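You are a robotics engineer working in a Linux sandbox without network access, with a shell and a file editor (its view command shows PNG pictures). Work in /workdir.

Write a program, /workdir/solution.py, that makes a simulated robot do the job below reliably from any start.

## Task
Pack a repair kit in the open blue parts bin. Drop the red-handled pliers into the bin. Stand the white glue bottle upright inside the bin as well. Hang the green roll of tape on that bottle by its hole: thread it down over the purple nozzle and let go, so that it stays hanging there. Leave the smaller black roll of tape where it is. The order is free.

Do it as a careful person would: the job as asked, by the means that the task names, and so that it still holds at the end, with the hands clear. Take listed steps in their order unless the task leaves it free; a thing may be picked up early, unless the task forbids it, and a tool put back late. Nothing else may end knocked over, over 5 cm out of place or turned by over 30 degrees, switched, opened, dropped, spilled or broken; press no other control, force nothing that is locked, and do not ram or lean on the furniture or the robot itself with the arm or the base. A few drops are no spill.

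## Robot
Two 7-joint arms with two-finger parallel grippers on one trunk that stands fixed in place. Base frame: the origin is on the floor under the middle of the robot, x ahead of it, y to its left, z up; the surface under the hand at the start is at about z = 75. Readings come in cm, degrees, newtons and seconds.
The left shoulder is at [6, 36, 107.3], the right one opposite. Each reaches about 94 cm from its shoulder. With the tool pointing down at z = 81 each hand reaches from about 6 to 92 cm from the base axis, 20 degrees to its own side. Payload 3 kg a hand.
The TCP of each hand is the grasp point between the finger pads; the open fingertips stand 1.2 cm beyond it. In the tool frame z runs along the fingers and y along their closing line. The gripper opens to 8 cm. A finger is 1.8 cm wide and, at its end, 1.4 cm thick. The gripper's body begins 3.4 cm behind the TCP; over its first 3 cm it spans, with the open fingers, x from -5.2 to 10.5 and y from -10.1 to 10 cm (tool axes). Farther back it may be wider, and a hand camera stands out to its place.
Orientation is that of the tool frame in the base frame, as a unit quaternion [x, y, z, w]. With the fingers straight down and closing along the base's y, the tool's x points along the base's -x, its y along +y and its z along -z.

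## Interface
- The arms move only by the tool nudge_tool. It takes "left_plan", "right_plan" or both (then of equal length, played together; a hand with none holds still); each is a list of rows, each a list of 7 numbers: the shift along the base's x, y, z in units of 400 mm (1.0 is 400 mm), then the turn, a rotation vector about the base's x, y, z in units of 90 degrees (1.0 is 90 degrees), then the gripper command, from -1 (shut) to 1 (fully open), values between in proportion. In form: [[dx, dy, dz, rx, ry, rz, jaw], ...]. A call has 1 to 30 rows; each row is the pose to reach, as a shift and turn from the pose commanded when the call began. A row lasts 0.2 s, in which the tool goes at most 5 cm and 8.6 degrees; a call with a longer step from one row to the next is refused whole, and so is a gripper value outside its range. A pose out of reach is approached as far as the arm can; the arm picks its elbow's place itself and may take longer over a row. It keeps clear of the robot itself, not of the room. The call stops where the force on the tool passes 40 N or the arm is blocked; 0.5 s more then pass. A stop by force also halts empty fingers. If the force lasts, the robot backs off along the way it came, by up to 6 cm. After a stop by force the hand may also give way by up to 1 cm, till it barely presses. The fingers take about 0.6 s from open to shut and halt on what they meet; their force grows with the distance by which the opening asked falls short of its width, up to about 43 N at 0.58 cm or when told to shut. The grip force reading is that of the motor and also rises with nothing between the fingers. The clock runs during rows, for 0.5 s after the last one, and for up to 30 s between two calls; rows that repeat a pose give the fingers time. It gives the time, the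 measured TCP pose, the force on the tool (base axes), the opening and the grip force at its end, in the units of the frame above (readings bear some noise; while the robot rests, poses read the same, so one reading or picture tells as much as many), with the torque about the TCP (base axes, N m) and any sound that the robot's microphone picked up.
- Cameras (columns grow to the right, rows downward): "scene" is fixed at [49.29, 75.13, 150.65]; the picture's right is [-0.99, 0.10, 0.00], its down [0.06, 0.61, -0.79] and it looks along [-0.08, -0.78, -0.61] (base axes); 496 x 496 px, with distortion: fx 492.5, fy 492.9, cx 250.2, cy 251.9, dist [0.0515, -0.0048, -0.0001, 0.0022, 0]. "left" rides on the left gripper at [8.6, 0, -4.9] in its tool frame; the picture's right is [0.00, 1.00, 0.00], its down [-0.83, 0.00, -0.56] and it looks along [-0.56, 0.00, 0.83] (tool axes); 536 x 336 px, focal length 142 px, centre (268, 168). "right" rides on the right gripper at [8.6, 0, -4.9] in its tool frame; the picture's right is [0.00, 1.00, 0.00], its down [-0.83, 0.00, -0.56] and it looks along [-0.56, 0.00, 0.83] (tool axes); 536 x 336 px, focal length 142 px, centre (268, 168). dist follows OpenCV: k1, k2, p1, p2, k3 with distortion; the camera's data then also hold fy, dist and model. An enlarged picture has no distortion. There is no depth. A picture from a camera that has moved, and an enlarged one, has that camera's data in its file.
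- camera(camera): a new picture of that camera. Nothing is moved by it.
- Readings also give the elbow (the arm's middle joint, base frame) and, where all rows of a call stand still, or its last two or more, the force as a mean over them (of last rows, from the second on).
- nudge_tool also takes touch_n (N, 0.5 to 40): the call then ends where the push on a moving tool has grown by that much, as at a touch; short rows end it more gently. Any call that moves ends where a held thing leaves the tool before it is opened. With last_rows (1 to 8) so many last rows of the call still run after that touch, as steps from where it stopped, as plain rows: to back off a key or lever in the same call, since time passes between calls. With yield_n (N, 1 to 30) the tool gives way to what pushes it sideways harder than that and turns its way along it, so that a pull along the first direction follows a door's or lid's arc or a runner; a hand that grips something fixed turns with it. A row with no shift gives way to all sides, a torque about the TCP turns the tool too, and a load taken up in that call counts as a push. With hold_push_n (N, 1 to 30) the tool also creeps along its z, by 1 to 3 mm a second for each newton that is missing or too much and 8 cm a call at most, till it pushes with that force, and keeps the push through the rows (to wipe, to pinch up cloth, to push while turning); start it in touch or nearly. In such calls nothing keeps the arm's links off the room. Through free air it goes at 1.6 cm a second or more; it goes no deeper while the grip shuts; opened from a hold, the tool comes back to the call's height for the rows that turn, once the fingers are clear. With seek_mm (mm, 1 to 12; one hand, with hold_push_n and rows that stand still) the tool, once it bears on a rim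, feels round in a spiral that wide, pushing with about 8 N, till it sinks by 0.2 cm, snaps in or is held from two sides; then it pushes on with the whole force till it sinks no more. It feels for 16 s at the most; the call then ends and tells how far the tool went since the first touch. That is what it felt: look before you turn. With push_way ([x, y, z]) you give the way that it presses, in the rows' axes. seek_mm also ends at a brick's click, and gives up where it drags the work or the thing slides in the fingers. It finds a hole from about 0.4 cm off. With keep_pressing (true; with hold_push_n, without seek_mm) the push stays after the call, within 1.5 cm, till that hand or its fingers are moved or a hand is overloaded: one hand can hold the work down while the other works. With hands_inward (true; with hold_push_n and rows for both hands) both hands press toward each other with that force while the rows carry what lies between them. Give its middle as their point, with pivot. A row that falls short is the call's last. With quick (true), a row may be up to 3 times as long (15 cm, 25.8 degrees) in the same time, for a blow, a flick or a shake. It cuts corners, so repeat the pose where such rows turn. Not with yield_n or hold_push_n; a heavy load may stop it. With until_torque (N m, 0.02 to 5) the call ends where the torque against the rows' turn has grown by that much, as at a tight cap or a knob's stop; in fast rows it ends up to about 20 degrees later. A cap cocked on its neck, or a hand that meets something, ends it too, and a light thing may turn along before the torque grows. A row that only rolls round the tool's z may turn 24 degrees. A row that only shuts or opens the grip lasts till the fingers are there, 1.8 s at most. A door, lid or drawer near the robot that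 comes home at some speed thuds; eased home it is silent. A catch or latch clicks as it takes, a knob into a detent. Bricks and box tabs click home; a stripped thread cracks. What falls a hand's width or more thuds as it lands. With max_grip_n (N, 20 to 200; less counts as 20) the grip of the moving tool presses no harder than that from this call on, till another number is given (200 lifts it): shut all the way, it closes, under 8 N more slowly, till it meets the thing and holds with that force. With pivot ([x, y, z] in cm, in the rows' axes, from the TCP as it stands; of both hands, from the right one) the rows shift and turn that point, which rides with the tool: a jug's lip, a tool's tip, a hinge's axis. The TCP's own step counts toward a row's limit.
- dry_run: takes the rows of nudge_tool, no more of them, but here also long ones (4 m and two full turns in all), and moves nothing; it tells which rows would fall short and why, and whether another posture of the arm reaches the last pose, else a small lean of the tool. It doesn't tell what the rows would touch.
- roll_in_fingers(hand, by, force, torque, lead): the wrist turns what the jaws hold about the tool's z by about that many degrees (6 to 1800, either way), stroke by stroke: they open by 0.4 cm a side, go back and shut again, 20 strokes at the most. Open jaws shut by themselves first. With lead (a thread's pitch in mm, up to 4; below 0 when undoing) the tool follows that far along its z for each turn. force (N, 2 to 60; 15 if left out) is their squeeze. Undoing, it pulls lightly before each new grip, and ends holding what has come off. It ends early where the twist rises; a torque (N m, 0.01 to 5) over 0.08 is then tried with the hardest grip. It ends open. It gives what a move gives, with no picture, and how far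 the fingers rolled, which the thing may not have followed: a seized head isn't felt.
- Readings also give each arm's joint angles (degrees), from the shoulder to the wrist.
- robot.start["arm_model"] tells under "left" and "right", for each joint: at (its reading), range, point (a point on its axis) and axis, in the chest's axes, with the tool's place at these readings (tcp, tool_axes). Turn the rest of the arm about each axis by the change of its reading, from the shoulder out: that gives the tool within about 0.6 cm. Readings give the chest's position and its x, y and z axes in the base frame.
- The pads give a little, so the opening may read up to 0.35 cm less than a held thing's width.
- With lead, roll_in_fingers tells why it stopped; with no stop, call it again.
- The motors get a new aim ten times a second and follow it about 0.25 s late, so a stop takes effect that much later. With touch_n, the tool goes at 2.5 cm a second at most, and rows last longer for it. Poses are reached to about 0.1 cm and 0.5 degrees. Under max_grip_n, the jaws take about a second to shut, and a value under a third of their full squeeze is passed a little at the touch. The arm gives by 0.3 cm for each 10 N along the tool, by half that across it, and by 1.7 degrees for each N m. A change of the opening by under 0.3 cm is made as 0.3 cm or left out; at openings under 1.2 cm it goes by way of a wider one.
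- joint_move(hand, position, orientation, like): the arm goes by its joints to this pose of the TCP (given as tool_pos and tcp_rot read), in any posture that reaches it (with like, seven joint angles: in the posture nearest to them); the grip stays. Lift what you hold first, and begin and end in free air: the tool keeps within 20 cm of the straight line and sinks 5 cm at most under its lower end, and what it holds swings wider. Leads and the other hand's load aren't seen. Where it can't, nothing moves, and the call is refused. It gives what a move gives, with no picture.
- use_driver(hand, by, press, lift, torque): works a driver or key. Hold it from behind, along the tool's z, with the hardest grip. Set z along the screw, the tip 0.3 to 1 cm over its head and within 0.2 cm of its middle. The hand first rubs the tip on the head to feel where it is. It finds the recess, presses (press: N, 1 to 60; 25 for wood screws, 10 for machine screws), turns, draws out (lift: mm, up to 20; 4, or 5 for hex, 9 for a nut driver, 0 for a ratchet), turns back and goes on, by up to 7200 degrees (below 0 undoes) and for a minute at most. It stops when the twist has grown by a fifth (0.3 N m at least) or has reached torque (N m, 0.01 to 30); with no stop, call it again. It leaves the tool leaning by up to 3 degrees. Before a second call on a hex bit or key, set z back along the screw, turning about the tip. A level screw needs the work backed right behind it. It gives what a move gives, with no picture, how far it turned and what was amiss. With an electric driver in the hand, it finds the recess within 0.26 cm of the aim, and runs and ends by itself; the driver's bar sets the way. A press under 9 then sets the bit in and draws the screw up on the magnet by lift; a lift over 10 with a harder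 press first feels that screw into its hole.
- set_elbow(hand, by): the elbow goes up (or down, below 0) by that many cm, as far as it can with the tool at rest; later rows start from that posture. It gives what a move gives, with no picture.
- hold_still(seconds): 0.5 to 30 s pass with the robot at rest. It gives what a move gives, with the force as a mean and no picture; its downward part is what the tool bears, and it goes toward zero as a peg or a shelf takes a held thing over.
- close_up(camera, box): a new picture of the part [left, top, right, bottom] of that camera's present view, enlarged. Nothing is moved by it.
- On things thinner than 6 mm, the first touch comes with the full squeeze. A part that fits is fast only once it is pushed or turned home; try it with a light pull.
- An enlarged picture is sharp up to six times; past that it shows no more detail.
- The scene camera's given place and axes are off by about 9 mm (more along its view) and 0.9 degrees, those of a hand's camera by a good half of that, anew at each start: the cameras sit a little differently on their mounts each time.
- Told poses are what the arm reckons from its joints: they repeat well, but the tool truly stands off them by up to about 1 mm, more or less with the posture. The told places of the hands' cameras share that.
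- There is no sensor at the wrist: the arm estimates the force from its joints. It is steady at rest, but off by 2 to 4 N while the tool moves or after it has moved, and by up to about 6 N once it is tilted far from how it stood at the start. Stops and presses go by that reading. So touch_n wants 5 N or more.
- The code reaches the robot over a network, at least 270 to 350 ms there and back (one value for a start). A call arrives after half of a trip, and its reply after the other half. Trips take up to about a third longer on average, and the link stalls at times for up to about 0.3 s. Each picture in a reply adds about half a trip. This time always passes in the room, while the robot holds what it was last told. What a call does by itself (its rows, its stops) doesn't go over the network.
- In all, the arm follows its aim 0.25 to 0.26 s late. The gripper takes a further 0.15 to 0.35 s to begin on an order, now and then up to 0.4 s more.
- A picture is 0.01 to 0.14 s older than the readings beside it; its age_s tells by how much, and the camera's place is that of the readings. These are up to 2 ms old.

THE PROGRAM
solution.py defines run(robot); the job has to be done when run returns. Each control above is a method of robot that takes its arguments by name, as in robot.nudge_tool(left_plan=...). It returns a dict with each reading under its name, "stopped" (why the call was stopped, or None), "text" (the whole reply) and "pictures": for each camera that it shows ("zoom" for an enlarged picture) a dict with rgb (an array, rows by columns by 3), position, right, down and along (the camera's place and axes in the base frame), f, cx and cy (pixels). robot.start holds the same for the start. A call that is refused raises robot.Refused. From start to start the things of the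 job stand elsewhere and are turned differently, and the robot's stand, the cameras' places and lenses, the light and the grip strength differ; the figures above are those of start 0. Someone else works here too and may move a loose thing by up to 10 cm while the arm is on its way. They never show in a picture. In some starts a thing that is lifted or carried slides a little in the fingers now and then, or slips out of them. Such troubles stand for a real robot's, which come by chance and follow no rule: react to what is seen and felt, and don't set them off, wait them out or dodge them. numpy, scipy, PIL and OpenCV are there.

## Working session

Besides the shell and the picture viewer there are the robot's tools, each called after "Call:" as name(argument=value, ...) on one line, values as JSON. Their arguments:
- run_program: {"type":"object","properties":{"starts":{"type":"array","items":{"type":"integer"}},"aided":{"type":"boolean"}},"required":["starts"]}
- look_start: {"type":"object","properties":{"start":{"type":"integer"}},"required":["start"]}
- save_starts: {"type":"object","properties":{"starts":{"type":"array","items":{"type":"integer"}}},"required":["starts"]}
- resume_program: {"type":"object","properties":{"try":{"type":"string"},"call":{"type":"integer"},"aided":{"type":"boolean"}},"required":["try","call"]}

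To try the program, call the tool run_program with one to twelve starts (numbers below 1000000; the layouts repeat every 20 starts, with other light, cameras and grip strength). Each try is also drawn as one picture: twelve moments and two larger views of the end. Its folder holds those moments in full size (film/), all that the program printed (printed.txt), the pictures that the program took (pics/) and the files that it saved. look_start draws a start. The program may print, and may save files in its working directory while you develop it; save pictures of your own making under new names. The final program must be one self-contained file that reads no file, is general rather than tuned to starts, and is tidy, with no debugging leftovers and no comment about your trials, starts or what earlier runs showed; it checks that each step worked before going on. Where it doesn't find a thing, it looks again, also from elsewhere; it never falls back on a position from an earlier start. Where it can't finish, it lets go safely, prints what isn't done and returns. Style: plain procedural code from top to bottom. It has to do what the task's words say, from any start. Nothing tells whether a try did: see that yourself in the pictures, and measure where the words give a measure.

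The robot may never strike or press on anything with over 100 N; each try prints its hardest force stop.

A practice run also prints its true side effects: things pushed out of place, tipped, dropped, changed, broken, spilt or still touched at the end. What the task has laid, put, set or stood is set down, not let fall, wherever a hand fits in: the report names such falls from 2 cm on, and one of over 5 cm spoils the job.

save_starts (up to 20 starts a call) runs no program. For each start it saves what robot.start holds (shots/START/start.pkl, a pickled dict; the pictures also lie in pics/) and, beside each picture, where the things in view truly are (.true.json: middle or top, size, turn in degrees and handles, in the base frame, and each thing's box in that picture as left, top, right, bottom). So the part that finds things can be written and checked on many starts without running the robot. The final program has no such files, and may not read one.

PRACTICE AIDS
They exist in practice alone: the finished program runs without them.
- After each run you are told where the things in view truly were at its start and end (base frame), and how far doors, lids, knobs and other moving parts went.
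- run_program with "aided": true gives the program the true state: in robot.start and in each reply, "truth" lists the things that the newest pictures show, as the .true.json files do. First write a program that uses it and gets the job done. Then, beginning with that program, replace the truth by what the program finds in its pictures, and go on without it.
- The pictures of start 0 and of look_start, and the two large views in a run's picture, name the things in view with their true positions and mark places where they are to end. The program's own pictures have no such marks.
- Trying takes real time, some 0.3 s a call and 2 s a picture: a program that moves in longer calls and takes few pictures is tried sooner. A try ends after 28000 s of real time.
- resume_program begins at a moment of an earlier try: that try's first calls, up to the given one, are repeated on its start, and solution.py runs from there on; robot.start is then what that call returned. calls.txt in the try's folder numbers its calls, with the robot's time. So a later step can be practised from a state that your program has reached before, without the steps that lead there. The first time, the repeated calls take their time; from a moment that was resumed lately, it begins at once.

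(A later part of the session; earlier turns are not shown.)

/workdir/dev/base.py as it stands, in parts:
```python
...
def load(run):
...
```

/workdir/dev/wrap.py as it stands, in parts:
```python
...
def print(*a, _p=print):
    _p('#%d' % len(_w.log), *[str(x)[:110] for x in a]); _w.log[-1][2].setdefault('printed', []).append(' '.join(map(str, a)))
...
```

```bash
cd /workdir; python3 dev/sh.py 007_start1 14 131 | cut -c1-170 | sed 's/pick_u/P/; s/come_n/C/' | awk 'NR<=200' | grep -v ' dry .*reacha *$' | head -100
```

```text
14 nud P/locate/travel  t32 [ 81.  -31.2 105. ] [-80   0   0] w2.62 Fz0 bin=[36.47, 8.83, 75.0]t0 bottle=[43.41, -11.18, 88.9]t0 tape=[34.22, -29.15, 75.95]t0 pliers
17 dry P/C/reacha  pliers=[75.83, -21.02, 75.6]t0
18 nud P/C/travel  t36 [ 78.3 -34.7 105. ] [-68  28   0] w2.62 Fz-0
19 nud P/C/go  t39 [ 79.  -27.4  80.1] [-68  28   0] w2.62 Fz-1
22 nud P/go  t42 [ 78.8 -26.9  78.8] [-68  28   0] w2.62 Fz-2 pliers=[75.9, -21.1, 75.6]t0
23 nud P/go  t44 [ 78.3 -25.8  76.6] [-68  28   0] w2.62 Fz-1
24 nud P/set_ja  t46 [ 78.3 -25.8  76.6] [-68  28   0] w1.01 Fz-1
25 nud P/back_o/go  t47 [ 79.  -27.5  80.1] [-68  28   0] w1.01 Fz0 held=[4.16, -0.48, 3.38]
26 nud P/back_o/go  t51 [ 78.3 -34.7 104.9] [-68  28   0] w1.01 Fz0
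27 dry drop_p/C/reacha  T:pliers[ 80.6 -31.  103.8] y-102 t1
28 nud drop_p/C/travel  t56 [ 57.4 -11.7 105. ] [ 8 14  0] w1.01 Fz1
29 nud drop_p/C/travel  t60 [ 36.5  11.5 105. ] [84  0  0] w1.01 Fz-1
30 nud drop_p/C/go  t62 [36.6 11.4 95.6] [84  0  0] w1.01 Fz0
31 cam drop_p/C/measur  T:pliers[32.8  9.9 93.4] y47 t29
32 nud drop_p/go  t67 [36.6 11.3 86.7] [84  0  0] w1.01 Fz-1 bin=[36.58, 8.7, 75.0]t0
33 nud drop_p/set_ja  t69 [36.6 11.3 86.7] [85  0  0] w2.62 Fz-0
34 nud drop_p/back_o/go  t71 [36.4 11.4 95.6] [84  0  0] w2.62 Fz-1
35 nud drop_p/back_o/go  t73 [ 36.5  11.4 105. ] [84  0  0] w2.62 Fz-0
36 nud look_i/locate/travel  t74 [ 38.1  17.2 104.9] [80  0  0] w8.01 Fz0
37 cam look_i/locate/measur  T:pliers[33.   9.8 76. ] y52 t0
38 clo look_i/close_  bin=[36.58, 8.67, 75.0]t0
39 nud P/locate/travel  t78 [ 44.9  -2.8 105. ] [80  0  0] w8.01 Fz-0
42 dry P/C/reacha  bottle=[43.43, -11.15, 88.9]t0
43 nud P/C/travel  t82 [ 43.4 -11.1 105. ] [80  0  0] w8.01 Fz-0
44 nud P/C/go  t84 [ 43.5 -11.1  95.5] [80  0  0] w8.01 Fz2
47 nud P/go  t87 [ 43.4 -11.   94. ] [80  0  0] w8.01 Fz1 bottle=[43.39, -11.03, 88.9]t0
48 nud P/go  t89 [ 43.3 -11.1  89.4] [80  0  0] w8.01 Fz1
49 nud P/set_ja  t92 [ 43.3 -11.1  89.5] [80  0  0] w2.90 Fz1
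50 nud P/back_o/go  t94 [ 43.4 -11.2  95.5] [80  0  0] w2.90 Fz-3 bottle=[43.39, -11.03, 88.9]t0 held=[-0.02, -0.05, 0.55]
51 nud P/back_o/go  t96 [ 43.4 -11.2 105. ] [80  0  0] w2.90 Fz-2
52 clo stand_/measur/close_  T:bottle[ 43.5 -11.3  99.3] y-155 t1
54 nud stand_/C/travel  t100 [ 41.8   7.  104.9] [10  0  0] w2.90 Fz-3
55 nud stand_/C/go  t102 [ 41.9   6.9 103.9] [10  0  0] w2.90 Fz-3
56 cam stand_/C/measur  T:bottle[41.8  6.8 98.2] y135 t0
57 nud stand_/go  t108 [41.9  7.  90.8] [10  0  0] w2.90 Fz-3 bin=[36.59, 8.74, 75.0]t0
58 nud stand_/go  t111 [41.9  7.  89.8] [10  0  0] w2.90 Fz-2 STOP ose now lies on the row's line, as far along as the tool got
59 nud stand_/set_ja  t113 [41.9  7.1 89.9] [10  0  0] w7.99 Fz1 bottle=[41.9, 7.0, 89.3]t0
60 nud stand_/back_o/go  t115 [ 41.9   6.9 103.8] [10  0  0] w7.99 Fz-0
61 nud stand_/back_o/go  t116 [ 41.8   6.9 105. ] [10  0  0] w7.99 Fz1
62 nud bottle/locate/travel  t118 [ 50.4   8.5 105. ] [10  0  0] w7.99 Fz0
63 cam bottle/locate/measur  T:bottle[41.8  6.9 84.1] y136 t0
65 nud P/locate/travel  t123 [ 42.7 -27.6 105. ] [10  0  0] w7.99 Fz1 bottle=[41.78, 6.98, 89.3]t0
68 dry P/C/reacha  tape=[34.28, -29.12, 75.95]t0
69 nud P/C/travel  t127 [ 34.3 -29.2 105.1] [20 18  0] w7.99 Fz2
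70 nud P/C/go  t130 [ 35.4 -28.7  80.3] [20 18  0] w7.99 Fz1
73 nud P/go  t133 [ 35.  -28.8  78.9] [20 18  0] w7.99 Fz2 tape=[34.26, -29.12, 75.95]t0
74 nud P/go  t135 [ 34.3 -29.1  76.5] [20 18  0] w7.99 Fz0
75 nud P/set_ja  t136 [ 34.3 -29.1  76.5] [20 18  0] w5.98 Fz0
76 nud P/back_o/go  t138 [ 35.5 -28.7  80.4] [20 18  0] w5.98 Fz-0 held=[-0.14, 0.0, 0.53]
77 nud P/back_o/go  t141 [ 34.2 -29.1 105. ] [20 18  0] w5.98 Fz0
78 clo hang_t/measur/close_  T:tape[ 34.2 -29.2 104.4] y66 t0
79 dry hang_t/C/reacha  held=[-0.13, 0.05, 0.51]
80 nud hang_t/C/travel  t146 [ 41.8   7.  105. ] [10 17  0] w5.98 Fz1
81 nud hang_t/C/go  t148 [ 41.8   6.9 100.8] [10 17  0] w5.98 Fz1
82 cam hang_t/C/measur  T:tape[ 41.8   6.8 100.3] y56 t0
84 nud hang_t/C/back_o  t151 [ 41.8   7.  100.9] [10 17  0] w5.98 Fz0
85 nud hang_t/C/back_o  t152 [ 41.8   6.9 105. ] [10 17  0] w5.98 Fz0
86 nud hang_t/C/locate  t154 [ 50.3   8.5 105. ] [10  0  0] w5.96 Fz1
87 cam hang_t/C/locate  T:tape[ 50.4   8.4 104.5] y58 t18
89 dry hang_t/C/reacha  bottle=[41.79, 6.99, 89.3]t0
90 nud hang_t/C/travel  t158 [ 41.8   6.9 104.9] [10 17  0] w5.96 Fz-1
91 nud hang_t/C/go  t160 [ 41.9   7.  100.9] [10 17  0] w5.96 Fz0
92 cam hang_t/C/measur  T:tape[ 41.8   6.9 100.3] y56 t0
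94 nud hang_t/C/back_o  t163 [ 41.8   7.  104.9] [10 17  1] w5.96 Fz-0
95 nud hang_t/C/locate  t165 [ 50.3   8.4 105.1] [10  0  0] w5.96 Fz-1
96 cam hang_t/C/locate  T:tape[ 50.4   8.4 104.5] y58 t18
98 dry hang_t/C/reacha  bottle=[41.78, 6.99, 89.3]t0
99 nud hang_t/C/travel  t169 [ 41.8   7.  105. ] [10 17  0] w5.96 Fz-0
100 nud hang_t/C/go  t170 [ 41.8   7.  100.9] [10 17  1] w5.96 Fz0
101 cam hang_t/C/measur  T:tape[ 41.8   6.9 100.3] y56 t0
103 nud hang_t/C/back_o  t173 [ 41.8   7.  105. ] [10 18  0] w5.96 Fz-0
104 nud hang_t/C/locate  t175 [ 50.2   8.5 105. ] [10  0  0] w5.96 Fz1
105 cam hang_t/C/locate  T:tape[ 50.3   8.4 104.4] y58 t18
107 dry hang_t/C/reacha  bottle=[41.81, 6.98, 89.3]t0
108 nud hang_t/C/travel  t179 [ 41.8   6.9 105. ] [10 17  0] w5.96 Fz2
109 nud hang_t/C/go  t181 [ 41.8   7.  100.9] [10 17  0] w5.96 Fz0
110 cam hang_t/C/measur  T:tape[ 41.8   6.9 100.3] y56 t1
112 nud hang_t/C/back_o  t184 [ 41.9   6.9 105. ] [11 18  1] w5.96 Fz-0
113 nud hang_t/C/locate  t186 [ 50.3   8.5 105. ] [10  0  0] w5.96 Fz-0
114 cam hang_t/C/locate  T:tape[ 50.4   8.4 104.4] y57 t18
115 clo hang_t/C/locate  PRINT ['tape: the bottle does not stay in place']
116 clo hang_t/measur/close_  bottle=[41.81, 6.97, 89.3]t0
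117 dry hang_t/C/reacha  held=[-0.06, 0.0, 0.49]
118 nud hang_t/C/travel  t190 [ 41.9   7.  105. ] [10 17 -1] w5.96 Fz-0
119 nud hang_t/C/go  t192 [ 41.9   7.  100.8] [10 17  0] w5.96 Fz0
120 cam hang_t/C/measur  T:tape[ 41.9   6.9 100.3] y56 t1
122 clo hang_t/measur/close_  bottle=[41.85, 7.01, 89.3]t0
123 nud hang_t/go  t195 [41.8  7.  95.4] [10 17 -1] w5.96 Fz0 held=[-0.1, 0.05, 0.45]
124 nud hang_t/go  t198 [42.   6.9 92.4] [10 17  0] w5.96 Fz0
125 nud hang_t/go  t200 [42.   7.  89.9] [10 17  0] w5.96 Fz1
126 nud hang_t/set_ja  t202 [42.   7.  89.9] [10 17  0] w7.96 Fz2 tape=[41.91, 7.03, 89.42]t0
127 nud hang_t/back_o/go  t204 [ 41.8   7.  100.8] [10 17 -1] w7.96 Fz0
128 nud hang_t/back_o/go  t206 [ 41.9   6.9 105.1] [10 17  0] w7.96 Fz2
129 nud tape_h/locate/travel  t208 [ 50.4   8.5 105. ] [10  0  0] w7.96 Fz0
130 cam tape_h/locate/measur  T:tape[41.9  6.9 88.4] y55 t3
```

```bash
cd /workdir; python3 - <<'E'
import pickle,numpy as np
np.set_printoptions(precision=2,suppress=True,linewidth=170)
for run in ('007_start1','007_start0'):
    L=pickle.load(open(f'runs/{run}/log.pkl','rb')); c=np.array(L[0][2]['right_tool_pos']); E=[]
    for i,(n,kw,r) in enumerate(L):
        if n=='nudge_tool' and 'right_plan' in kw:
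            d=40*np.array(kw['right_plan'][-1][:3]); c=c+d; e=np.array(r['right_tool_pos'])-c
            if r['stopped']: print(i,r['stopped']); c=c+e; continue
            E.append(e)
            if i>116 or 42<i<50: print(i,d,e)
    E=np.array(E); print(E.std(0),np.diff(E,axis=0).std(0),E.mean(0))
E
```

```text
43 [-1.44 -8.36 -0.02] [-0.04  0.03 -0.02]
44 [-0.   -0.03 -9.48] [ 0.03  0.05 -0.  ]
47 [-0.11  0.09 -1.52] [0.02 0.06 0.04]
48 [ 0.01 -0.   -4.54] [-0.05  0.04 -0.04]
49 [0 0 0] [-0.04  0.04 -0.01]
58 stopped in row 6 (right hand): the force on the tool changed by as much as was asked; the commanded pose now lies on the row's line, as far along as the tool got
118 [-8.39 -1.51  0.03] [-0.02 -0.04  0.01]
119 [ 0.02  0.01 -4.19] [ 0.02 -0.05 -0.04]
123 [-0.04 -0.02 -5.45] [-0.06  0.02 -0.01]
124 [ 0.08 -0.07 -2.93] [-0.   -0.05 -0.06]
125 [-0.06  0.07 -2.55] [ 0.06 -0.04 -0.03]
126 [0 0 0] [ 0.06 -0.04 -0.02]
127 [-0.06  0.01 10.96] [ 0.01 -0.01 -0.03]
128 [ 0.05 -0.02  4.16] [-0.01 -0.07  0.03]
129 [ 8.51  1.59 -0.06] [ 0.   -0.07  0.01]
[0.03 0.04 0.03] [0.04 0.04 0.04] [-0.01  0.01 -0.  ]
43 [-0.1   0.06 -9.5 ] [-0.08  0.04 -0.04]
46 [ 0.15  0.07 -1.46] [-0.06  0.02 -0.02]
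47 [-0.02  0.02 -4.52] [-0.03 -0.    0.02]
48 [0 0 0] [-0.03 -0.    0.02]
49 [-0.11 -0.08  5.96] [-0.03  0.03 -0.01]
57 stopped in row 7 (right hand): the force on the tool changed by as much as was asked; the commanded pose now lies on the row's line, as far along as the tool got
118 [ 7.42 -4.27  0.14] [ 0.   -0.04 -0.01]
119 [-0.08  0.1  -4.26] [-0.06 -0.   -0.01]
123 [ 0.03 -0.03 -5.5 ] [-0.04 -0.01 -0.01]
124 [-0.02  0.01 -2.9 ] [-0.09 -0.01 -0.04]
125 [ 0.04 -0.   -2.57] [-0.01 -0.01  0.  ]
126 [0 0 0] [-0.01 -0.    0.  ]
127 [-0.05 -0.01 10.96] [-0.07 -0.01  0.03]
128 [0.06 0.01 4.12] [-0.08  0.01  0.  ]
129 [-7.34  4.23  0.03] [-0.09 -0.05  0.  ]
[0.03 0.04 0.03] [0.04 0.03 0.05] [-0.04  0.01 -0.02]
```

```bash
cd /workdir && wc -l src/*.py && cat src/a_head.py src/b_see.py
```

```text
   72 src/a_head.py
  265 src/b_see.py
  172 src/c_plan.py
  178 src/d_move.py
  231 src/e_job.py
  918 total
"""Pack the repair kit: pliers into the bin, glue bottle upright in it, green tape over its nozzle.

The right arm does the work and its hand camera does the seeing. Units are cm and degrees in the
base frame. A hand pose is [x, y, z, yaw, pitch, roll]: with all angles 0 the fingers point down and
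the camera faces ahead. The place of a thing is a 4 x 4 matrix.
"""
import itertools

import cv2
import numpy as np
from scipy import ndimage
from scipy.optimize import least_squares
from scipy.spatial import cKDTree
from scipy.spatial.transform import Rotation

TABLE = 75.0
BIN_FLOOR = TABLE + 0.4
TRAVEL = TABLE + 30
FINGERS_DOWN = np.diag([-1.0, 1.0, -1.0])
SURVEY = [[42, 8, 108, 0, 0, 0], [45, -18, 106, -40, 0, 0], [48, -48, 105, 50, 0, 0],
          [68, -52, 105, 90, 0, 0], [72, -30, 106, 20, 0, 0], [70, -8, 105, -70, 0, 0]]
SURVEY_MORE = [[50, 26, 108, 40, 0, 0], [40, -30, 112, 0, 0, 0], [72, -44, 105, 160, 0, 0], [62, 12, 108, 90, 0, 0]]

now = {}
known = {}


# ---------------------------------------------------------------- geometry

def grid(*values):
    return np.array(list(itertools.product(*values)), float)


def rotation(angles):
    return Rotation.from_euler('ZYX', angles, degrees=True).as_matrix()


def frame(position, turn=np.eye(3)):
    place = np.eye(4)
    place[:3, :3], place[:3, 3] = turn, position
    return place


def apply(place, points):
    return np.asarray(points) @ place[:3, :3].T + place[:3, 3]


def heading(vector):
    return np.degrees(np.arctan2(vector[..., 1], vector[..., 0]))


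def wrap(angle, period=360):
    return (angle + period / 2) % period - period / 2


def tilt(place):
    return np.degrees(np.arccos(np.clip(place[2, 2], -1, 1)))


def unit(vectors):
    return vectors / (np.linalg.norm(vectors, axis=-1, keepdims=True) + 1e-9)


def circle(radius, z, count=24):
    angle = np.arange(count) * 2 * np.pi / count
    return np.c_[radius * np.cos(angle), radius * np.sin(angle), np.full(count, z)]


def beads(start, end, count):
    return np.linspace(start, end, count)


# ---------------------------------------------------------------- what the things look like

# Hue, its tolerance, least and most saturation, least value (OpenCV's HSV).
COLOURS = {'wood': (14, 7, 45, 175, 35), 'blue': (109, 10, 80, 255, 25), 'purple': (139, 18, 60, 255, 18),
           'green': (59, 26, 60, 255, 15), 'red': (178, 9, 100, 255, 45), 'pale': (0, 90, 0, 50, 160)}

# The bin's frame lies in the middle of its foot, x along its length toward the low wall.
BIN_HALF, BIN_INSIDE, BIN_HEIGHT = np.array([11.75, 7.5]), np.array([10.6, 6.6]), 12.5
BIN_FOOT = grid([-11.3, 11.3], [-7.1, 7.1], [0])
BIN_RIM = grid([-1, 1], [-1, 1], [1]) * [*BIN_HALF, BIN_HEIGHT]
BIN_PIECES = [np.r_[BIN_FOOT, BIN_RIM * [1, 0.98, 0.52]]] + [
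    np.r_[BIN_FOOT[side], BIN_RIM[side], BIN_RIM[side] * lip]
    for side, lip in (([0, 1], [0.92, 1, 1]), ([0, 2], [1, 0.89, 1]), ([1, 3], [1, 0.89, 1]))]

# The bottle's frame lies in the middle of its cap, z toward the tip; the tape's in its middle.
CAP_HEIGHT, CAP_WIDTH, TIP = 13.9, 2.87, 3.6
TAPE_WIDTH, TAPE_HALF, TAPE_CORE = 6.2, 0.95, 2.05
CAP_PIECES = [np.r_[circle(CAP_WIDTH / 2, -0.78), circle(CAP_WIDTH / 2, 0.75)],
              np.r_[circle(0.7, 0.75), circle(0.34, TIP - 0.05)]]
TAPE_PIECES = [np.r_[circle(TAPE_WIDTH / 2, -TAPE_HALF, 36), circle(TAPE_WIDTH / 2, TAPE_HALF, 36)]]

# Colour, convex pieces of that colour, and the ways to rest as (height, yaw, pitch).
SOLIDS = {
    'bin': ('blue', BIN_PIECES, grid([TABLE], range(0, 360, 20), [0])),
    'bottle': ('purple', CAP_PIECES, np.r_[grid([TABLE + CAP_HEIGHT], [0], [0]),
                                           grid([TABLE + 2.1], range(0, 360, 30), [90])]),
    'tape': ('green', TAPE_PIECES, np.r_[grid([TABLE + TAPE_HALF, TABLE + CAP_HEIGHT - 0.9], [0], [0]),
                                         grid([TABLE + TAPE_WIDTH / 2], range(0, 180, 30), [90])]),
}

# The pliers' frame lies in their pivot: middle lines of the two handles and of their red strips.
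HANDLES = np.array([[[1.8, -0.1], [3.0, -0.2], [4.3, -0.25], [5.65, -0.35], [7.0, -0.6], [8.35, -1.1], [10.2, -1.85]],
                    [[0.6, -1.5], [1.1, -2.4], [1.6, -3.4], [2.2, -4.4], [3.05, -5.5], [4.2, -6.45], [5.3, -7.15]]])
STRIPS = np.array([[4.9, 0.06], [5.85, -0.04], [7.0, -0.27], [8.35, -0.73], [9.7, -1.35],
                   [1.45, -3.75], [1.9, -4.6], [2.85, -5.7], [4.05, -6.7], [5.1, -7.25]])
PLIERS_OUTLINE = np.array([[-3.0, 1.0, 0], [-2.5, 2.1, 0], [0, 0, 0], [4.3, 0, 0], [7.5, -0.5, 0], [10.9, -2.1, 0],
                           [1.2, -3.5, 0], [3.0, -5.8, 0], [5.8, -7.5, 0]])
PLIERS_MIDDLE = np.array([3.5, -2.0, 0])


# ---------------------------------------------------------------- pictures

def prepare(shot):
    """A picture with its colour masks and its camera's place, corrected for how the camera sits."""
    told = frame(shot['position'], np.column_stack([shot['right'], shot['down'], shot['along']]))
    rgb = np.ascontiguousarray(shot['rgb'])
    hue, saturation, value = cv2.split(cv2.cvtColor(cv2.GaussianBlur(rgb, (0, 0), 0.7), cv2.COLOR_RGB2HSV))
    picture = {'rgb': rgb, 'told': told, 'camera': told @ known['mount'], 'f': shot['f'],
               'centre': np.array([shot['cx'], shot['cy']]), 'size': np.array(rgb.shape[1::-1])}
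    for name, (middle, tolerance, palest, deepest, darkest) in COLOURS.items():
        picture[name] = ((abs(wrap(hue - float(middle), 180)) <= tolerance) & (saturation >= palest)
                         & (saturation <= deepest) & (value >= darkest)).astype(np.uint8)
    return picture


def project(picture, points):
    local = (np.asarray(points) - picture['camera'][:3, 3]) @ picture['camera'][:3, :3]
    return picture['centre'] + picture['f'] * local[..., :2] / np.maximum(local[..., 2:], 0.3)


def on_plane(picture, pixels, z):
    flat = (np.asarray(pixels) - picture['centre']) / picture['f']
    rays = np.insert(flat, 2, 1, axis=-1) @ picture['camera'][:3, :3].T
    origin = picture['camera'][:3, 3]
    return origin + rays * (z - origin[2]) / np.minimum(rays[..., 2:], -1e-3)


def sample(picture, layer, points):
    """The layer's values where these points show; 0 outside the picture."""
    pixels = np.clip(project(picture, points) + 1, 0, np.array(layer.shape[::-1]) + 1).astype(int)
    return np.pad(layer, 1)[pixels[..., 1], pixels[..., 0]]


def pixels_per_cm(picture, point):
    return picture['f'] / max((point - picture['camera'][:3, 3]) @ picture['camera'][:3, 2], 1)


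def table_features(picture):
    """SIFT features of the picture laid flat on the table: their places, rays and descriptors."""
    scale, half = 5, 32
    middle = picture['camera'][:2, 3] + 12 * picture['camera'][:2, 2]
    steps = (np.arange(2 * half * scale) + 0.5) / scale - half
    x, y = np.meshgrid(middle[0] + steps, middle[1] + steps)
    pixels = project(picture, np.stack([x, y, np.full_like(x, TABLE)], -1)).astype(np.float32) - 0.5
    flat = cv2.remap(cv2.cvtColor(picture['rgb'], cv2.COLOR_RGB2GRAY), pixels, None, cv2.INTER_CUBIC)
    keys, descriptors = cv2.SIFT_create(1500, contrastThreshold=0.015).detectAndCompute(flat, None)
    places = middle + (np.array([key.pt for key in keys]) + 0.5) / scale - half
    rays = apply(np.linalg.inv(picture['camera']), np.insert(places, 2, TABLE, axis=1))
    return places, rays, descriptors


def calibrate(pictures):
    """Find how the camera sits on its mount: marks on the table must lie alike in all pictures."""
    features = [table_features(picture) for picture in pictures]
    views, rays = [], []
    for (i, a), (j, b) in itertools.combinations(enumerate(features), 2):
        for best, second in cv2.BFMatcher().knnMatch(a[2], b[2], k=2):
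            if (best.distance < 0.75 * second.distance
                    and np.linalg.norm(a[0][best.queryIdx] - b[0][best.trainIdx]) < 3):
                views.append((i, j))
                rays.append((a[1][best.queryIdx], b[1][best.trainIdx]))
    told, rays = np.array([picture['told'] for picture in pictures])[np.array(views)], np.array(rays)

    def mismatch(x):
        cameras = told @ frame(x[:3], rotation(x[3:]))
        origins, ways = cameras[..., :3, 3], np.einsum('nkij,nkj->nki', cameras[..., :3, :3], rays)
        hits = origins + ways * (TABLE - origins[..., 2:]) / ways[..., 2:]
        return np.r_[(hits[:, 0, :2] - hits[:, 1, :2]).ravel(), 0.05 * x]

    x = np.zeros(6)
    for scale in (0.3, 0.07):
        x = least_squares(mismatch, x, loss='cauchy', f_scale=scale).x
    known['mount'] = frame(x[:3], rotation(x[3:]))
    for picture in pictures:
        picture['camera'] = picture['told'] @ known['mount']


# ---------------------------------------------------------------- finding the bin, the bottle and the tape

def in_bin(point):
    return 'bin' in known and (abs(apply(np.linalg.inv(known['bin']), point)[:2]) < BIN_INSIDE).all()


def blobs(picture, name):
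    """Labels, sizes and middles of the patches in the thing's colour, with glints filled in."""
    if name not in picture:
        mask = picture[SOLIDS[name][0]].copy()
        for contour in cv2.findContours(mask, cv2.RETR_EXTERNAL, cv2.CHAIN_APPROX_NONE)[0]:
            if name != 'tape':
                cv2.drawContours(mask, [contour], 0, 1, -1)
        _, labels, stats, middles = cv2.connectedComponentsWithStats(mask)
        picture[name] = labels, stats[:, cv2.CC_STAT_AREA], middles + 0.5
    return picture[name]


def outlines(picture, name, place):
    """The convex pieces of a thing as polygons in the picture, and those of its holes."""
    def polygon(points):
        pixels = project(picture, apply(place, points))
        return pixels[cv2.convexHull(pixels.astype(np.float32), returnPoints=False)[:, 0]]

    near_face = np.sign((picture['camera'][:3, 3] - place[:3, 3]) @ place[:3, 2]) * TAPE_HALF
    holes = [circle(TAPE_CORE, near_face, 36)] if name == 'tape' else []
    return [polygon(piece) for piece in SOLIDS[name][1]], [polygon(hole) for hole in holes]


def match(picture, name, place):
    """The patches that the thing's silhouette touches, and how well they agree with it (0 to 1)."""
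    labels, areas, _ = blobs(picture, name)
    drawn = np.zeros(labels.shape, np.uint8)
    for polygons, paint in zip(outlines(picture, name, place), (1, 0)):
        for polygon in polygons:
            cv2.fillConvexPoly(drawn, np.round(8 * (polygon - 0.5)).astype(np.int32), paint, shift=3)
    shared = np.bincount(labels[drawn > 0], minlength=len(areas))
    touched = shared > 0.15 * areas
    touched[0] = False
    if name == 'bin':
        shared[0] = 0.2 * shared[0] + 0.8 * np.count_nonzero(drawn & picture['wood'] & (labels == 0))
    return touched, shared[touched].sum() / (shared.sum() + (areas - shared)[touched].sum() + 8)


def likeness(pictures, name, place):
    return np.mean(sorted(match(picture, name, place)[1] for picture in pictures)[-2:])


def edge_distance(polygon, pixels):
    """How far the pixels lie outside a convex polygon; below 0 inside."""
    normals = unit((np.roll(polygon, -1, 0) - polygon)[:, ::-1] * [1, -1])
    return (pixels @ normals.T - (polygon * normals).sum(1)).max(1)


def fit(pictures, name, guess, free):
    """Move a guess till its silhouettes lie on the edges seen. Unless free, it keeps height and tilt."""
    edges = []
    for picture in pictures:
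        touched, score = match(picture, name, guess)
        if score > 0.15:
            mask = touched[blobs(picture, name)[0]].astype(np.uint8)
            pixels = np.concatenate(cv2.findContours(mask, cv2.RETR_LIST, cv2.CHAIN_APPROX_NONE)[0])[:, 0] + 0.5
            pixels = pixels[((pixels > 2) & (pixels < picture['size'] - 2)).all(1)]
            edges.append((picture, pixels[::len(pixels) // 200 + 1], pixels_per_cm(picture, guess[:3, 3])))
    if not edges:
        return guess
    steps = np.diag([1, 1, 1, 10, 10, 10])[[0, 1, 2, 3, 4, 5] if free else [0, 1, 3]]

    def moved(x):
        change = x @ steps
        return frame(guess[:3, 3] + change[:3], rotation(change[3:]) @ guess[:3, :3])

    def misfit(x):
        gaps, place = [0.02 * x], moved(x)
        for picture, pixels, scale in edges:
            pieces, holes = outlines(picture, name, place)
            gap = np.min([edge_distance(piece, pixels) for piece in pieces], 0)
            for hole in holes:
                gap = np.maximum(gap, -edge_distance(hole, pixels))
            gaps.append((gap + 0.5) / scale)
        return np.concatenate(gaps)

    x = np.zeros(len(steps))
    for scale in (1.5, 0.2) if name == 'bin' else (0.3, 0.05):
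        x = least_squares(misfit, x, loss='cauchy', f_scale=scale, max_nfev=25, xtol=1e-3, ftol=1e-4).x
    return moved(x)


def find_solid(pictures, name):
    """Try each way to rest on each patch of the thing's colour; gives the best place and its likeness."""
    guesses = []
    for picture in pictures:
        _, areas, middles = blobs(picture, name)
        for index in np.argsort(-areas[1:])[:1 if name == 'bin' else 6] + 1:
            for z, yaw, pitch in SOLIDS[name][2] if areas[index] > 15 else []:
                spot = on_plane(picture, middles[index], z + (0.7 * BIN_HEIGHT if name == 'bin' else 0))
                if name != 'bin' and in_bin(spot):
                    z += BIN_FLOOR - TABLE
                guess = frame([spot[0], spot[1], z], rotation([yaw, pitch, 0]))
                for slide in (-3, 0, 3) if name == 'bin' else (0,):
                    guesses.append((match(picture, name, guess @ frame([slide, 0, 0]))[1], guess @ frame([slide, 0, 0])))
    guesses = [guess for _, guess in sorted(guesses, key=lambda item: -item[0])[:40]]
    guesses = sorted(guesses, key=lambda guess: -likeness(pictures, name, guess))[:8 if name == 'bin' else 4]
    if name == 'bin' and name in known:
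        guesses.append(known[name])
    places = [fit(pictures, name, guess, False) for guess in guesses]
    return max(((place, likeness(pictures, name, place)) for place in places),
               key=lambda item: item[1], default=(None, 0))


# ---------------------------------------------------------------- finding the pliers

def pliers_points(poses, flat, z):
    """Points of the pliers' outline for poses (x, y, yaw, side up)."""
    own = flat[:, 0] + 1j * flat[:, 1] * poses[:, 3:4]
    spots = poses[:, 0:1] + 1j * poses[:, 1:2] + own * np.exp(1j * np.radians(poses[:, 2:3]))
    return np.stack([spots.real, spots.imag, np.full(spots.shape, z)], -1)


def find_pliers(picture, floor=TABLE):
    """Search for two dark handles with red strips lying on that floor; gives their place and likeness."""
    z = floor + 0.6
    red = on_plane(picture, np.argwhere(picture['red'])[:, ::-1] + 0.5, z)
    red = np.unique(np.round(red[np.linalg.norm(red - picture['camera'][:3, 3], axis=1) < 60, :2]), axis=0)
    if len(red) < 4:
        return None, 0
    blur = 0.15 * pixels_per_cm(picture, np.r_[np.median(red, axis=0), z])
    redness = cv2.GaussianBlur(picture['red'].astype(np.float32), (0, 0), blur)
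    light = cv2.GaussianBlur(np.log(picture['rgb'][..., 1] + np.float32(8)), (0, 0), blur)
    across = unit(np.gradient(HANDLES, axis=1)[..., ::-1] * [1, -1])
    inner, outer = (np.r_[HANDLES + off * across, HANDLES - off * across].reshape(-1, 2) for off in (0.25, 0.9))

    def score(poses):
        strips, handles, beside = (sample(picture, layer, pliers_points(poses, flat, z))
                                   for layer, flat in ((redness, STRIPS), (light, inner), (light, outer)))
        return 0.5 * strips.mean(1) + 0.5 * np.tanh(2.5 * (beside - handles)).mean(1)

    turns = grid([0], [0], range(0, 360, 8), [1, -1])
    turns = np.concatenate([turns - np.insert(pliers_points(turns, STRIPS[[k]], 0)[:, 0], 3, 0, axis=1) for k in (2, 7)])
    poses = (np.c_[red, 0 * red][::len(red) // 200 + 1, None] + turns).reshape(-1, 4)
    for step, keep in ((0.4, 150), (0.25, 30), (0.15, 8), (0.08, 4), (0.05, 2)):
        poses = poses[np.argsort(-score(poses))[:keep]]
        poses = (poses[:, None] + step * grid([-1, 0, 1], [-1, 0, 1], [-10, -5, 0, 5, 10], [0])).reshape(-1, 4)
    scores = score(poses)
    x, y, yaw, side = poses[scores.argmax()]
    return frame([x, y, z], rotation([yaw, 0, 90 - 90 * side])), scores.max()
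```

```bash
cd /workdir && cat src/c_plan.py src/d_move.py
```

```text
# ---------------------------------------------------------------- what stands in the way

FINGER_ROW, HAND_ROW = 200, 285
CELLS = np.stack(np.meshgrid(np.arange(15, 111), np.arange(-80, 61), TABLE + np.arange(2.5, 27), indexing='ij'), -1)
BIN_WALLS = np.concatenate([beads(BIN_RIM[a], BIN_RIM[b], 30) * [lip, lip, height]
                            for a, b in ((0, 1), (0, 2), (1, 3), (2, 3))
                            for lip in (1, 0.92) for height in np.linspace(0.2, 0.52 if a == 2 else 1, 12)])
BOTTLE_BODY = np.concatenate([circle(radius, z) for radius, z in
                              [(3, z) for z in range(-13, -2)] + [(1.4, -1), (1.4, 1), (0.3, 2.5), (0.3, TIP)]])


def map_bench(pictures):
    """Find how far the bench top reaches, and begin the map of what stands on it."""
    top = CELLS[:, :, 0] * [1, 1, 0] + [0, 0, TABLE]
    wood = sum(ndimage.binary_opening(sample(picture, picture['wood'], top), iterations=2) for picture in pictures)
    wood = ndimage.binary_closing(wood >= 2, np.ones((1, 11)))
    past_front, before_back = np.maximum.accumulate(wood), np.maximum.accumulate(wood[::-1])[::-1]
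    known['bench'], known['back'] = past_front & before_back, past_front & ~before_back
    known['hides'], known['shows'] = np.zeros((2, *CELLS.shape[:3]), int)
    for picture in pictures:
        add_to_map(picture)


def add_to_map(picture):
    """Count for each cell whether it hides the bench or shows it. The bin, bottle and tape don't count."""
    bare = cv2.erode(picture['wood'], np.ones((3, 3)))
    bare[:FINGER_ROW] |= cv2.erode(picture['pale'], np.ones((5, 5)))[:FINGER_ROW]
    ground = on_plane(picture, np.indices(picture['size']).T + 0.5, TABLE) - CELLS[0, 0, 0]
    hidden = ndimage.map_coordinates(known['bench'], [ground[..., 0], ground[..., 1]], order=0)
    verdict = np.where(bare, 2, hidden & (picture['blue'] + picture['green'] == 0)).astype(np.uint8)
    bottle = project(picture, apply(known['bottle'], BOTTLE_BODY * [1.2, 1.2, 1.05]))
    cv2.fillConvexPoly(verdict, cv2.convexHull(bottle.astype(np.int32)), 0)
    verdict = sample(picture, verdict[:HAND_ROW], CELLS)
    known['hides'] += verdict == 1
    known['shows'] += verdict == 2


def obstacles(without=None):
    """The distance from each cell to the nearest thing, apart from the one that is being handled."""
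    solid = (known['hides'] >= 2) & (known['shows'] == 0)
    solid &= (abs(apply(np.linalg.inv(known['bin']), CELLS)[..., :2]) > BIN_HALF + 3).any(-1)
    if without in BULK:
        for point in apply(known[without], BULK[without][:, :3]):
            solid &= np.linalg.norm((CELLS - point) * [1, 1, 0.5], axis=-1) > 2
    patches = ndimage.label(solid)[0]
    solid &= np.isin(patches, patches[:, :, 0])
    solid[known['back']] = True
    for name, points in (('bin', BIN_WALLS), ('bottle', BOTTLE_BODY)):
        if name != without:
            index = np.round(apply(known[name], points) - CELLS[0, 0, 0]).astype(int)
            solid[tuple(index[((index >= 0) & (index < solid.shape)).all(1)].T)] = True
    return ndimage.distance_transform_edt(~solid)


# ---------------------------------------------------------------- the arm and its routes

# Balls (x, y, z, radius) that fill the hand, in the tool's frame, and each thing, in its own.
HAND = np.concatenate([beads([0, -8.1, z, 2.3], [0, 8.1, z, 2.3], 7) for z in (-5.6, -9.3)] + [
    beads([-3.6, 0, -5.8, 2.2], [-3.6, 0, -7.8, 2.2], 2), beads([7, 0, -6.5, 1], [2, 0, -9, 1], 3),
    [[8.7, 0, -5.2, 2.2]], beads([0, 0, -14, 4.7], [0, 0, -24, 4.7], 4),
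    beads([0, -4, -12.8, 2.6], [0, -7, -12.8, 2.6], 2)])
BULK = {'pliers': np.insert(PLIERS_OUTLINE, 3, 0.5, axis=1), 'tape': np.insert(circle(2.2, 0, 8), 3, 1, axis=1),
        'bottle': beads([0, 0, -11.5, 2.4], [0, 0, -4, 2.4], 4)}
NO_LOAD = np.zeros((0, 4))
SHOULDER, UPPER_ARM, FOREARM = np.array([6, -36, 107.3]), 32.7, 39.3


def hand_turn(poses):
    return rotation(np.asarray(poses)[..., 3:]) @ FINGERS_DOWN


def hand_frame(pose):
    return frame(pose[:3], hand_turn(pose))


def arm_balls(poses):
    """Balls that fill the wrist and forearm with the elbow up, and how far the joints are from their limits."""
    turn = hand_turn(poses)
    fingers = turn[:, :, 2]
    above = poses[:, :3] - 20.7 * fingers
    inward = unit(SHOULDER - above)
    for _ in range(4):
        wrist = above + 8.8 * inward
        span = np.linalg.norm(wrist - SHOULDER, axis=1)
        line = unit(wrist - SHOULDER)
        up = unit([0, 0, 1] - line * line[:, 2:])
        bend = np.arccos(np.clip((span ** 2 + FOREARM ** 2 - UPPER_ARM ** 2) / (2 * span * FOREARM), -1, 1))
        bend = bend[:, None] + np.radians(12)
        forearm = line * np.cos(bend) - up * np.sin(bend)
        hinge = np.cross(forearm, fingers)
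        side = np.sign((hinge * np.cross(up, line)).sum(1))
        hinge = unit(hinge) * side[:, None]
        inward = np.cross(hinge, fingers)
    wrist_bend = side * np.degrees(np.arccos(np.clip((forearm * fingers).sum(1), -1, 1)))
    twist = np.degrees(np.arctan2((hinge * turn[:, :, 0]).sum(1), (inward * turn[:, :, 0]).sum(1)))
    about = heading(poses[:, :3] - SHOULDER) - poses[:, 3]
    twist = about + wrap(twist - about)
    ease = np.min([2 * (71.6 - span), span - 24, (wrist_bend - 10) / 4, (112 - twist) / 6, (twist + 202) / 6], 0)
    shape = np.r_[beads([0, 0, 6], [8, 0, 6], 3), beads([9, -5, 5], [7, -16, 5], 3), beads([0, -20, 7], [0, -36, 7], 3)]
    centres = wrist[:, None] + shape[:, :1] * hinge[:, None] + shape[:, 1:2] * forearm[:, None]
    return centres, shape[:, 2], ease


def room(poses, gap, field, load=NO_LOAD):
    """For each pose, the least room in cm to things, to the table and to the arm's own limits."""
    finger = np.array([[0, gap / 2 + 0.7, 0.3, 0.8], [0, gap / 2 + 1.3, -1.3, 1], [0, gap / 2 + 2.3, -2.9, 1.1]])
    balls = np.r_[load, finger, finger * [1, -1, 1, 1], HAND]
    centres, radii, ease = arm_balls(poses)
    centres = np.concatenate([poses[:, None, :3] + balls[:, :3] @ hand_turn(poses).transpose(0, 2, 1), centres], 1)
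    radii = np.r_[balls[:, 3], radii]
    index = np.moveaxis(centres - CELLS[0, 0, 0], 2, 0)
    clear = ndimage.map_coordinates(field, index, order=1, mode='nearest') + np.maximum(index[2] - field.shape[2], 0)
    over_table = (centres[..., 2] - radii - TABLE)[:, len(load) + 6:]
    return np.min([(clear - radii).min(1), 2 * over_table.min(1), ease], 0)


def tightness(space):
    return 12 * np.exp(-np.maximum(space, -5) / 0.9)


def routes(goals, costs, gap, field, rise, name, held=None):
    """Ways down to the best goals, best first, each as three poses: high above it, near it, at it.

    With held, the named thing rides in the hand; else it is taken at the goal and carried back up.
    """
    costs = costs + tightness(room(goals, gap, field))
    choices = grid([0, -4, 4, -9, 9], [0, -4, 4, -9, 9], [1, 0.5, 0])
    found = []
    for index in np.argsort(costs)[:25]:
        goal = goals[index]
        in_hand = np.linalg.inv(hand_frame(goal)) @ known[name] if held is None else held
        load = np.c_[apply(in_hand, BULK[name][:, :3]), BULK[name][:, 3]]
        near = goal + np.r_[-rise * hand_turn(goal)[:, 2] if held is None else [0, 0, rise], 0, 0, 0]
        high = np.c_[goal[:2] + choices[:, :2], np.full(len(choices), max(TRAVEL, near[2])),
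                     np.full(len(choices), goal[3]), choices[:, 2:] * goal[4:]]
        upper = room(beads(near, high, 12).reshape(-1, 6), gap, field, load).reshape(12, -1)
        lower = room(beads(goal, near, 5), gap, field)
        cost = (tightness(upper).max(0) + tightness(upper).mean(0) + tightness(lower).max()
                + 0.04 * np.linalg.norm(choices[:, :2], axis=1) + 0.01 * np.linalg.norm(high[:, 4:] - goal[4:], axis=1))
        best = cost.argmin()
        if min(upper[:, best].min(), lower.min()) > 0:
            found.append((costs[index] + cost[best], [high[best], near, goal]))
    return [route for _, route in sorted(found, key=lambda item: item[0])]


# ---------------------------------------------------------------- ways to take each thing

def pliers_grips():
    """Poses that pinch one handle, with their costs: best upright, square and near the middle."""
    spots = apply(known['pliers'], np.insert(HANDLES, 2, 0, axis=2))
    along = heading(np.gradient(spots, axis=1))[:, 2:6].ravel()
    spots = spots[:, 2:6].reshape(-1, 3)
    index, flip, skew, pitch, roll = grid(range(8), [-360, -180, 0, 180, 360], [0, -14, 14], range(-42, 43, 7), [0, -8, 8]).T
    index = index.astype(int)
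    z = (known['pliers'][2, 3] - 0.5 + 1.2 * np.cos(np.radians(pitch)) + 0.9 * abs(np.sin(np.radians(pitch)))
         + 2.2 * abs(np.sin(np.radians(roll))))
    goals = np.c_[spots[index, :2], z, along[index] + flip + skew, pitch, roll]
    goals[:, :2] -= 0.8 * hand_turn(goals)[:, :2, 2]
    lever = np.linalg.norm(spots - apply(known['pliers'], PLIERS_MIDDLE), axis=1)[index]
    picture = known['picture']
    tips = grid([-0.8, 0, 0.8], [-2.5, -1.5, 1.5, 2.5], [1.2]) @ hand_turn(goals).transpose(0, 2, 1) + goals[:, None, :3]
    clutter = 1 - sample(picture, picture['wood'] | picture['pale'], tips).mean(1)
    return goals, (lever / 3.5) ** 2 + (skew / 14) ** 2 + (pitch / 25) ** 2 + 2.5 * (roll / 8) ** 2 + 8 * clutter


def round_grips(spot):
    """Poses that close level on an upright round thing, with their costs."""
    yaw, pitch = grid(range(-180, 260, 10), range(-36, 37, 6)).T
    goals = np.c_[np.tile(spot, (len(yaw), 1)), yaw, pitch, 0 * yaw]
    return goals, (pitch / 14) ** 2 + ((yaw - heading(spot - SHOULDER) - 20) / 120) ** 2


# ---------------------------------------------------------------- moving

class Setback(Exception):
    """A step did not go as planned."""


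def hand_pose():
    """The right hand's pose, with its yaw counted as the wrist is wound."""
    position = np.array(now['right_tool_pos'])
    turn = Rotation.from_quat(now['right_tcp_rot']).as_matrix() @ FINGERS_DOWN
    yaw, pitch, roll = Rotation.from_matrix(turn).as_euler('ZYX', degrees=True)
    about = heading(position - SHOULDER) - now['right_joint angles'][6]
    return np.r_[position, about + wrap(yaw - about), pitch, roll]


def rows_to(poses):
    start = hand_pose()
    turns = Rotation.from_matrix(hand_turn(poses) @ hand_turn(start).T).as_rotvec(degrees=True)
    return np.c_[(poses[:, :3] - start[:3]) / 40, turns / 90, np.full(len(poses), known['gap'] / 4 - 1)].tolist()


def holding():
    return known['gap'] == 0 and now['right_gripper_width'] > 0.35


def go(robot, goal, step=3.5, touch=None):
    """Go straight to a pose, easing in and out. With touch, stop at that force and tell whether it did."""
    start, goal = hand_pose(), np.asarray(goal, float)
    length = max(np.linalg.norm((goal - start)[:3]), abs(goal - start)[3:].sum() / 2)
    count = int(np.ceil(length / step)) + 2
    pace = np.cumsum(np.minimum(np.minimum(np.arange(count, 0, -1), np.arange(count) + 1), 3))
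    poses = start + (goal - start) * pace[:, None] / pace[-1]
    guard = {'touch_n': touch} if touch else {}
    for part in np.array_split(poses, int(np.ceil(count / 24))):
        now.update(robot.nudge_tool(right_plan=rows_to(part), **guard))
        if now['stopped']:
            if touch and 'left the tool' not in now['stopped']:
                return True
            raise Setback(now['stopped'])
    if np.linalg.norm((hand_pose() - goal)[:3]) > 0.8:
        raise Setback('the arm fell short of its aim')
    return False


def set_jaws(robot, gap):
    known['gap'] = gap
    now.update(robot.nudge_tool(right_plan=[[0] * 6 + [gap / 4 - 1]] * 3))


def load_in_hand():
    if not holding():
        return NO_LOAD
    balls = BULK[known['carried']]
    return np.c_[apply(known['held'], balls[:, :3]), balls[:, 3]]


def travel(robot, goal):
    """Cross to a pose high over the bench, as low as the hand and its load clear all things."""
    start, load = hand_pose(), load_in_hand()
    if abs(goal - start).max() < 0.5:
        return
    way = [goal]
    if holding():
        field = obstacles(known['carried'])
        for z in TRAVEL + np.arange(0, 13, 3):
            way = [np.r_[end[:2], max(end[2], z), end[3:]] for end in (start, goal)]
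            if room(beads(*way, 30), 3, field, load)[3:-3].min() > 2:
                break
        way.append(goal)
    for pose in way:
        if abs(pose - hand_pose()).max() > 0.7:
            go(robot, pose, 3 if holding() else 4)


def reachable(robot, route):
    """Ask the robot whether it can follow these poses from where it stands."""
    ends = [hand_pose(), *route]
    poses = np.concatenate([beads(a, b, 9)[1:] for a, b in zip(ends, ends[1:])])
    try:
        return 'right hand would fall short' not in robot.dry_run(right_plan=rows_to(poses))
    except robot.Refused:
        return True


def back_off(robot):
    """Go back up the way that the hand came down."""
    while known['way back']:
        pose = known['way back'].pop()
        if pose[2] > hand_pose()[2]:
            go(robot, pose, 2.5)


# ---------------------------------------------------------------- looking

SIZE = {'bin': 17, 'bottle': 4.5, 'tape': 5, 'pliers': 11}


def middle(name, place):
    return apply(place, PLIERS_MIDDLE) if name == 'pliers' else apply(place, [0, 0, 8 * (name == 'bin')])


def wide_picture(robot):
    return prepare(robot.camera(camera='right')['pictures']['right'])


def close_picture(robot, point, radius):
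    """An enlarged picture of what lies within that radius of a point."""
    view = dict(known['lens'], camera=hand_frame(hand_pose()) @ known['lens']['in hand'] @ known['mount'])
    half = np.clip(radius * pixels_per_cm(view, point), 24, 160) * np.array([1.2, 1])
    centre = np.clip(project(view, point), half, view['size'] - half)
    box = [int(edge) for edge in np.r_[centre - half, centre + half]]
    return prepare(robot.close_up(camera='right', box=box)['pictures']['zoom'])


def search(picture, name):
    return find_pliers(picture) if name == 'pliers' else find_solid([picture], name)


def measure(robot, name):
    """Look for a thing from where the hand is, first widely, then closely; tells whether it was found."""
    wide = wide_picture(robot)
    place, score = search(wide, name)
    if score > 0.25 and name != 'bin':
        known['picture'] = close_picture(robot, middle(name, place), SIZE[name])
        place, score = search(known['picture'], name)
    found = score > (0.48 if name == 'pliers' else 0.7)
    if found:
        known[name] = place
    known['wide'] = wide
    known['views'].append(wide)
    if not holding() and hand_pose()[2] > TRAVEL - 2:
        add_to_map(wide)
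    return found


def view_over(point):
    """The hand pose nearest to the present one that puts the camera high over a point."""
    start = hand_pose()
    yaw, ahead, pitch = grid(range(-180, 260, 10), [8.6, 5, 12], [0, -15, 15]).T
    poses = np.c_[point[0] + ahead * np.cos(np.radians(yaw)), point[1] + ahead * np.sin(np.radians(yaw)),
                  np.full(len(yaw), TRAVEL), yaw, pitch, 0 * yaw]
    cost = (tightness(room(poses, 8, obstacles(known['carried']), load_in_hand()) / 2)
            + abs(yaw - start[3]) / 90 + abs(ahead - 8.6) / 2 + abs(pitch) / 8)
    return poses[cost.argmin()]


def locate(robot, name):
    """Look for a thing from above its last known place, then from all over the bench."""
    views = [view_over(middle(name, known[name]))] if name in known else []
    for view in views + SURVEY + SURVEY_MORE:
        travel(robot, np.array(view, float))
        if measure(robot, name):
            return
    raise Setback('the %s cannot be seen' % name)


def survey(robot):
    """Look over the whole bench: calibrate the camera, find the things and map what stands about."""
    pictures = known['views'] = []
    for views in (SURVEY, SURVEY_MORE):
        for view in views:
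            travel(robot, np.array(view, float))
            pictures.append(wide_picture(robot))
        calibrate(pictures)
        for name in SOLIDS:
            place, score = find_solid(pictures, name)
            if score > 0.5:
                known[name] = place
        if 'bin' in known and 'bottle' in known:
            break
    else:
        raise Setback('the bin and the bottle cannot both be seen')
    place, score = max((find_pliers(picture) for picture in pictures), key=lambda item: item[1])
    if score > 0.45:
        known['pliers'] = place
    map_bench(pictures)
```

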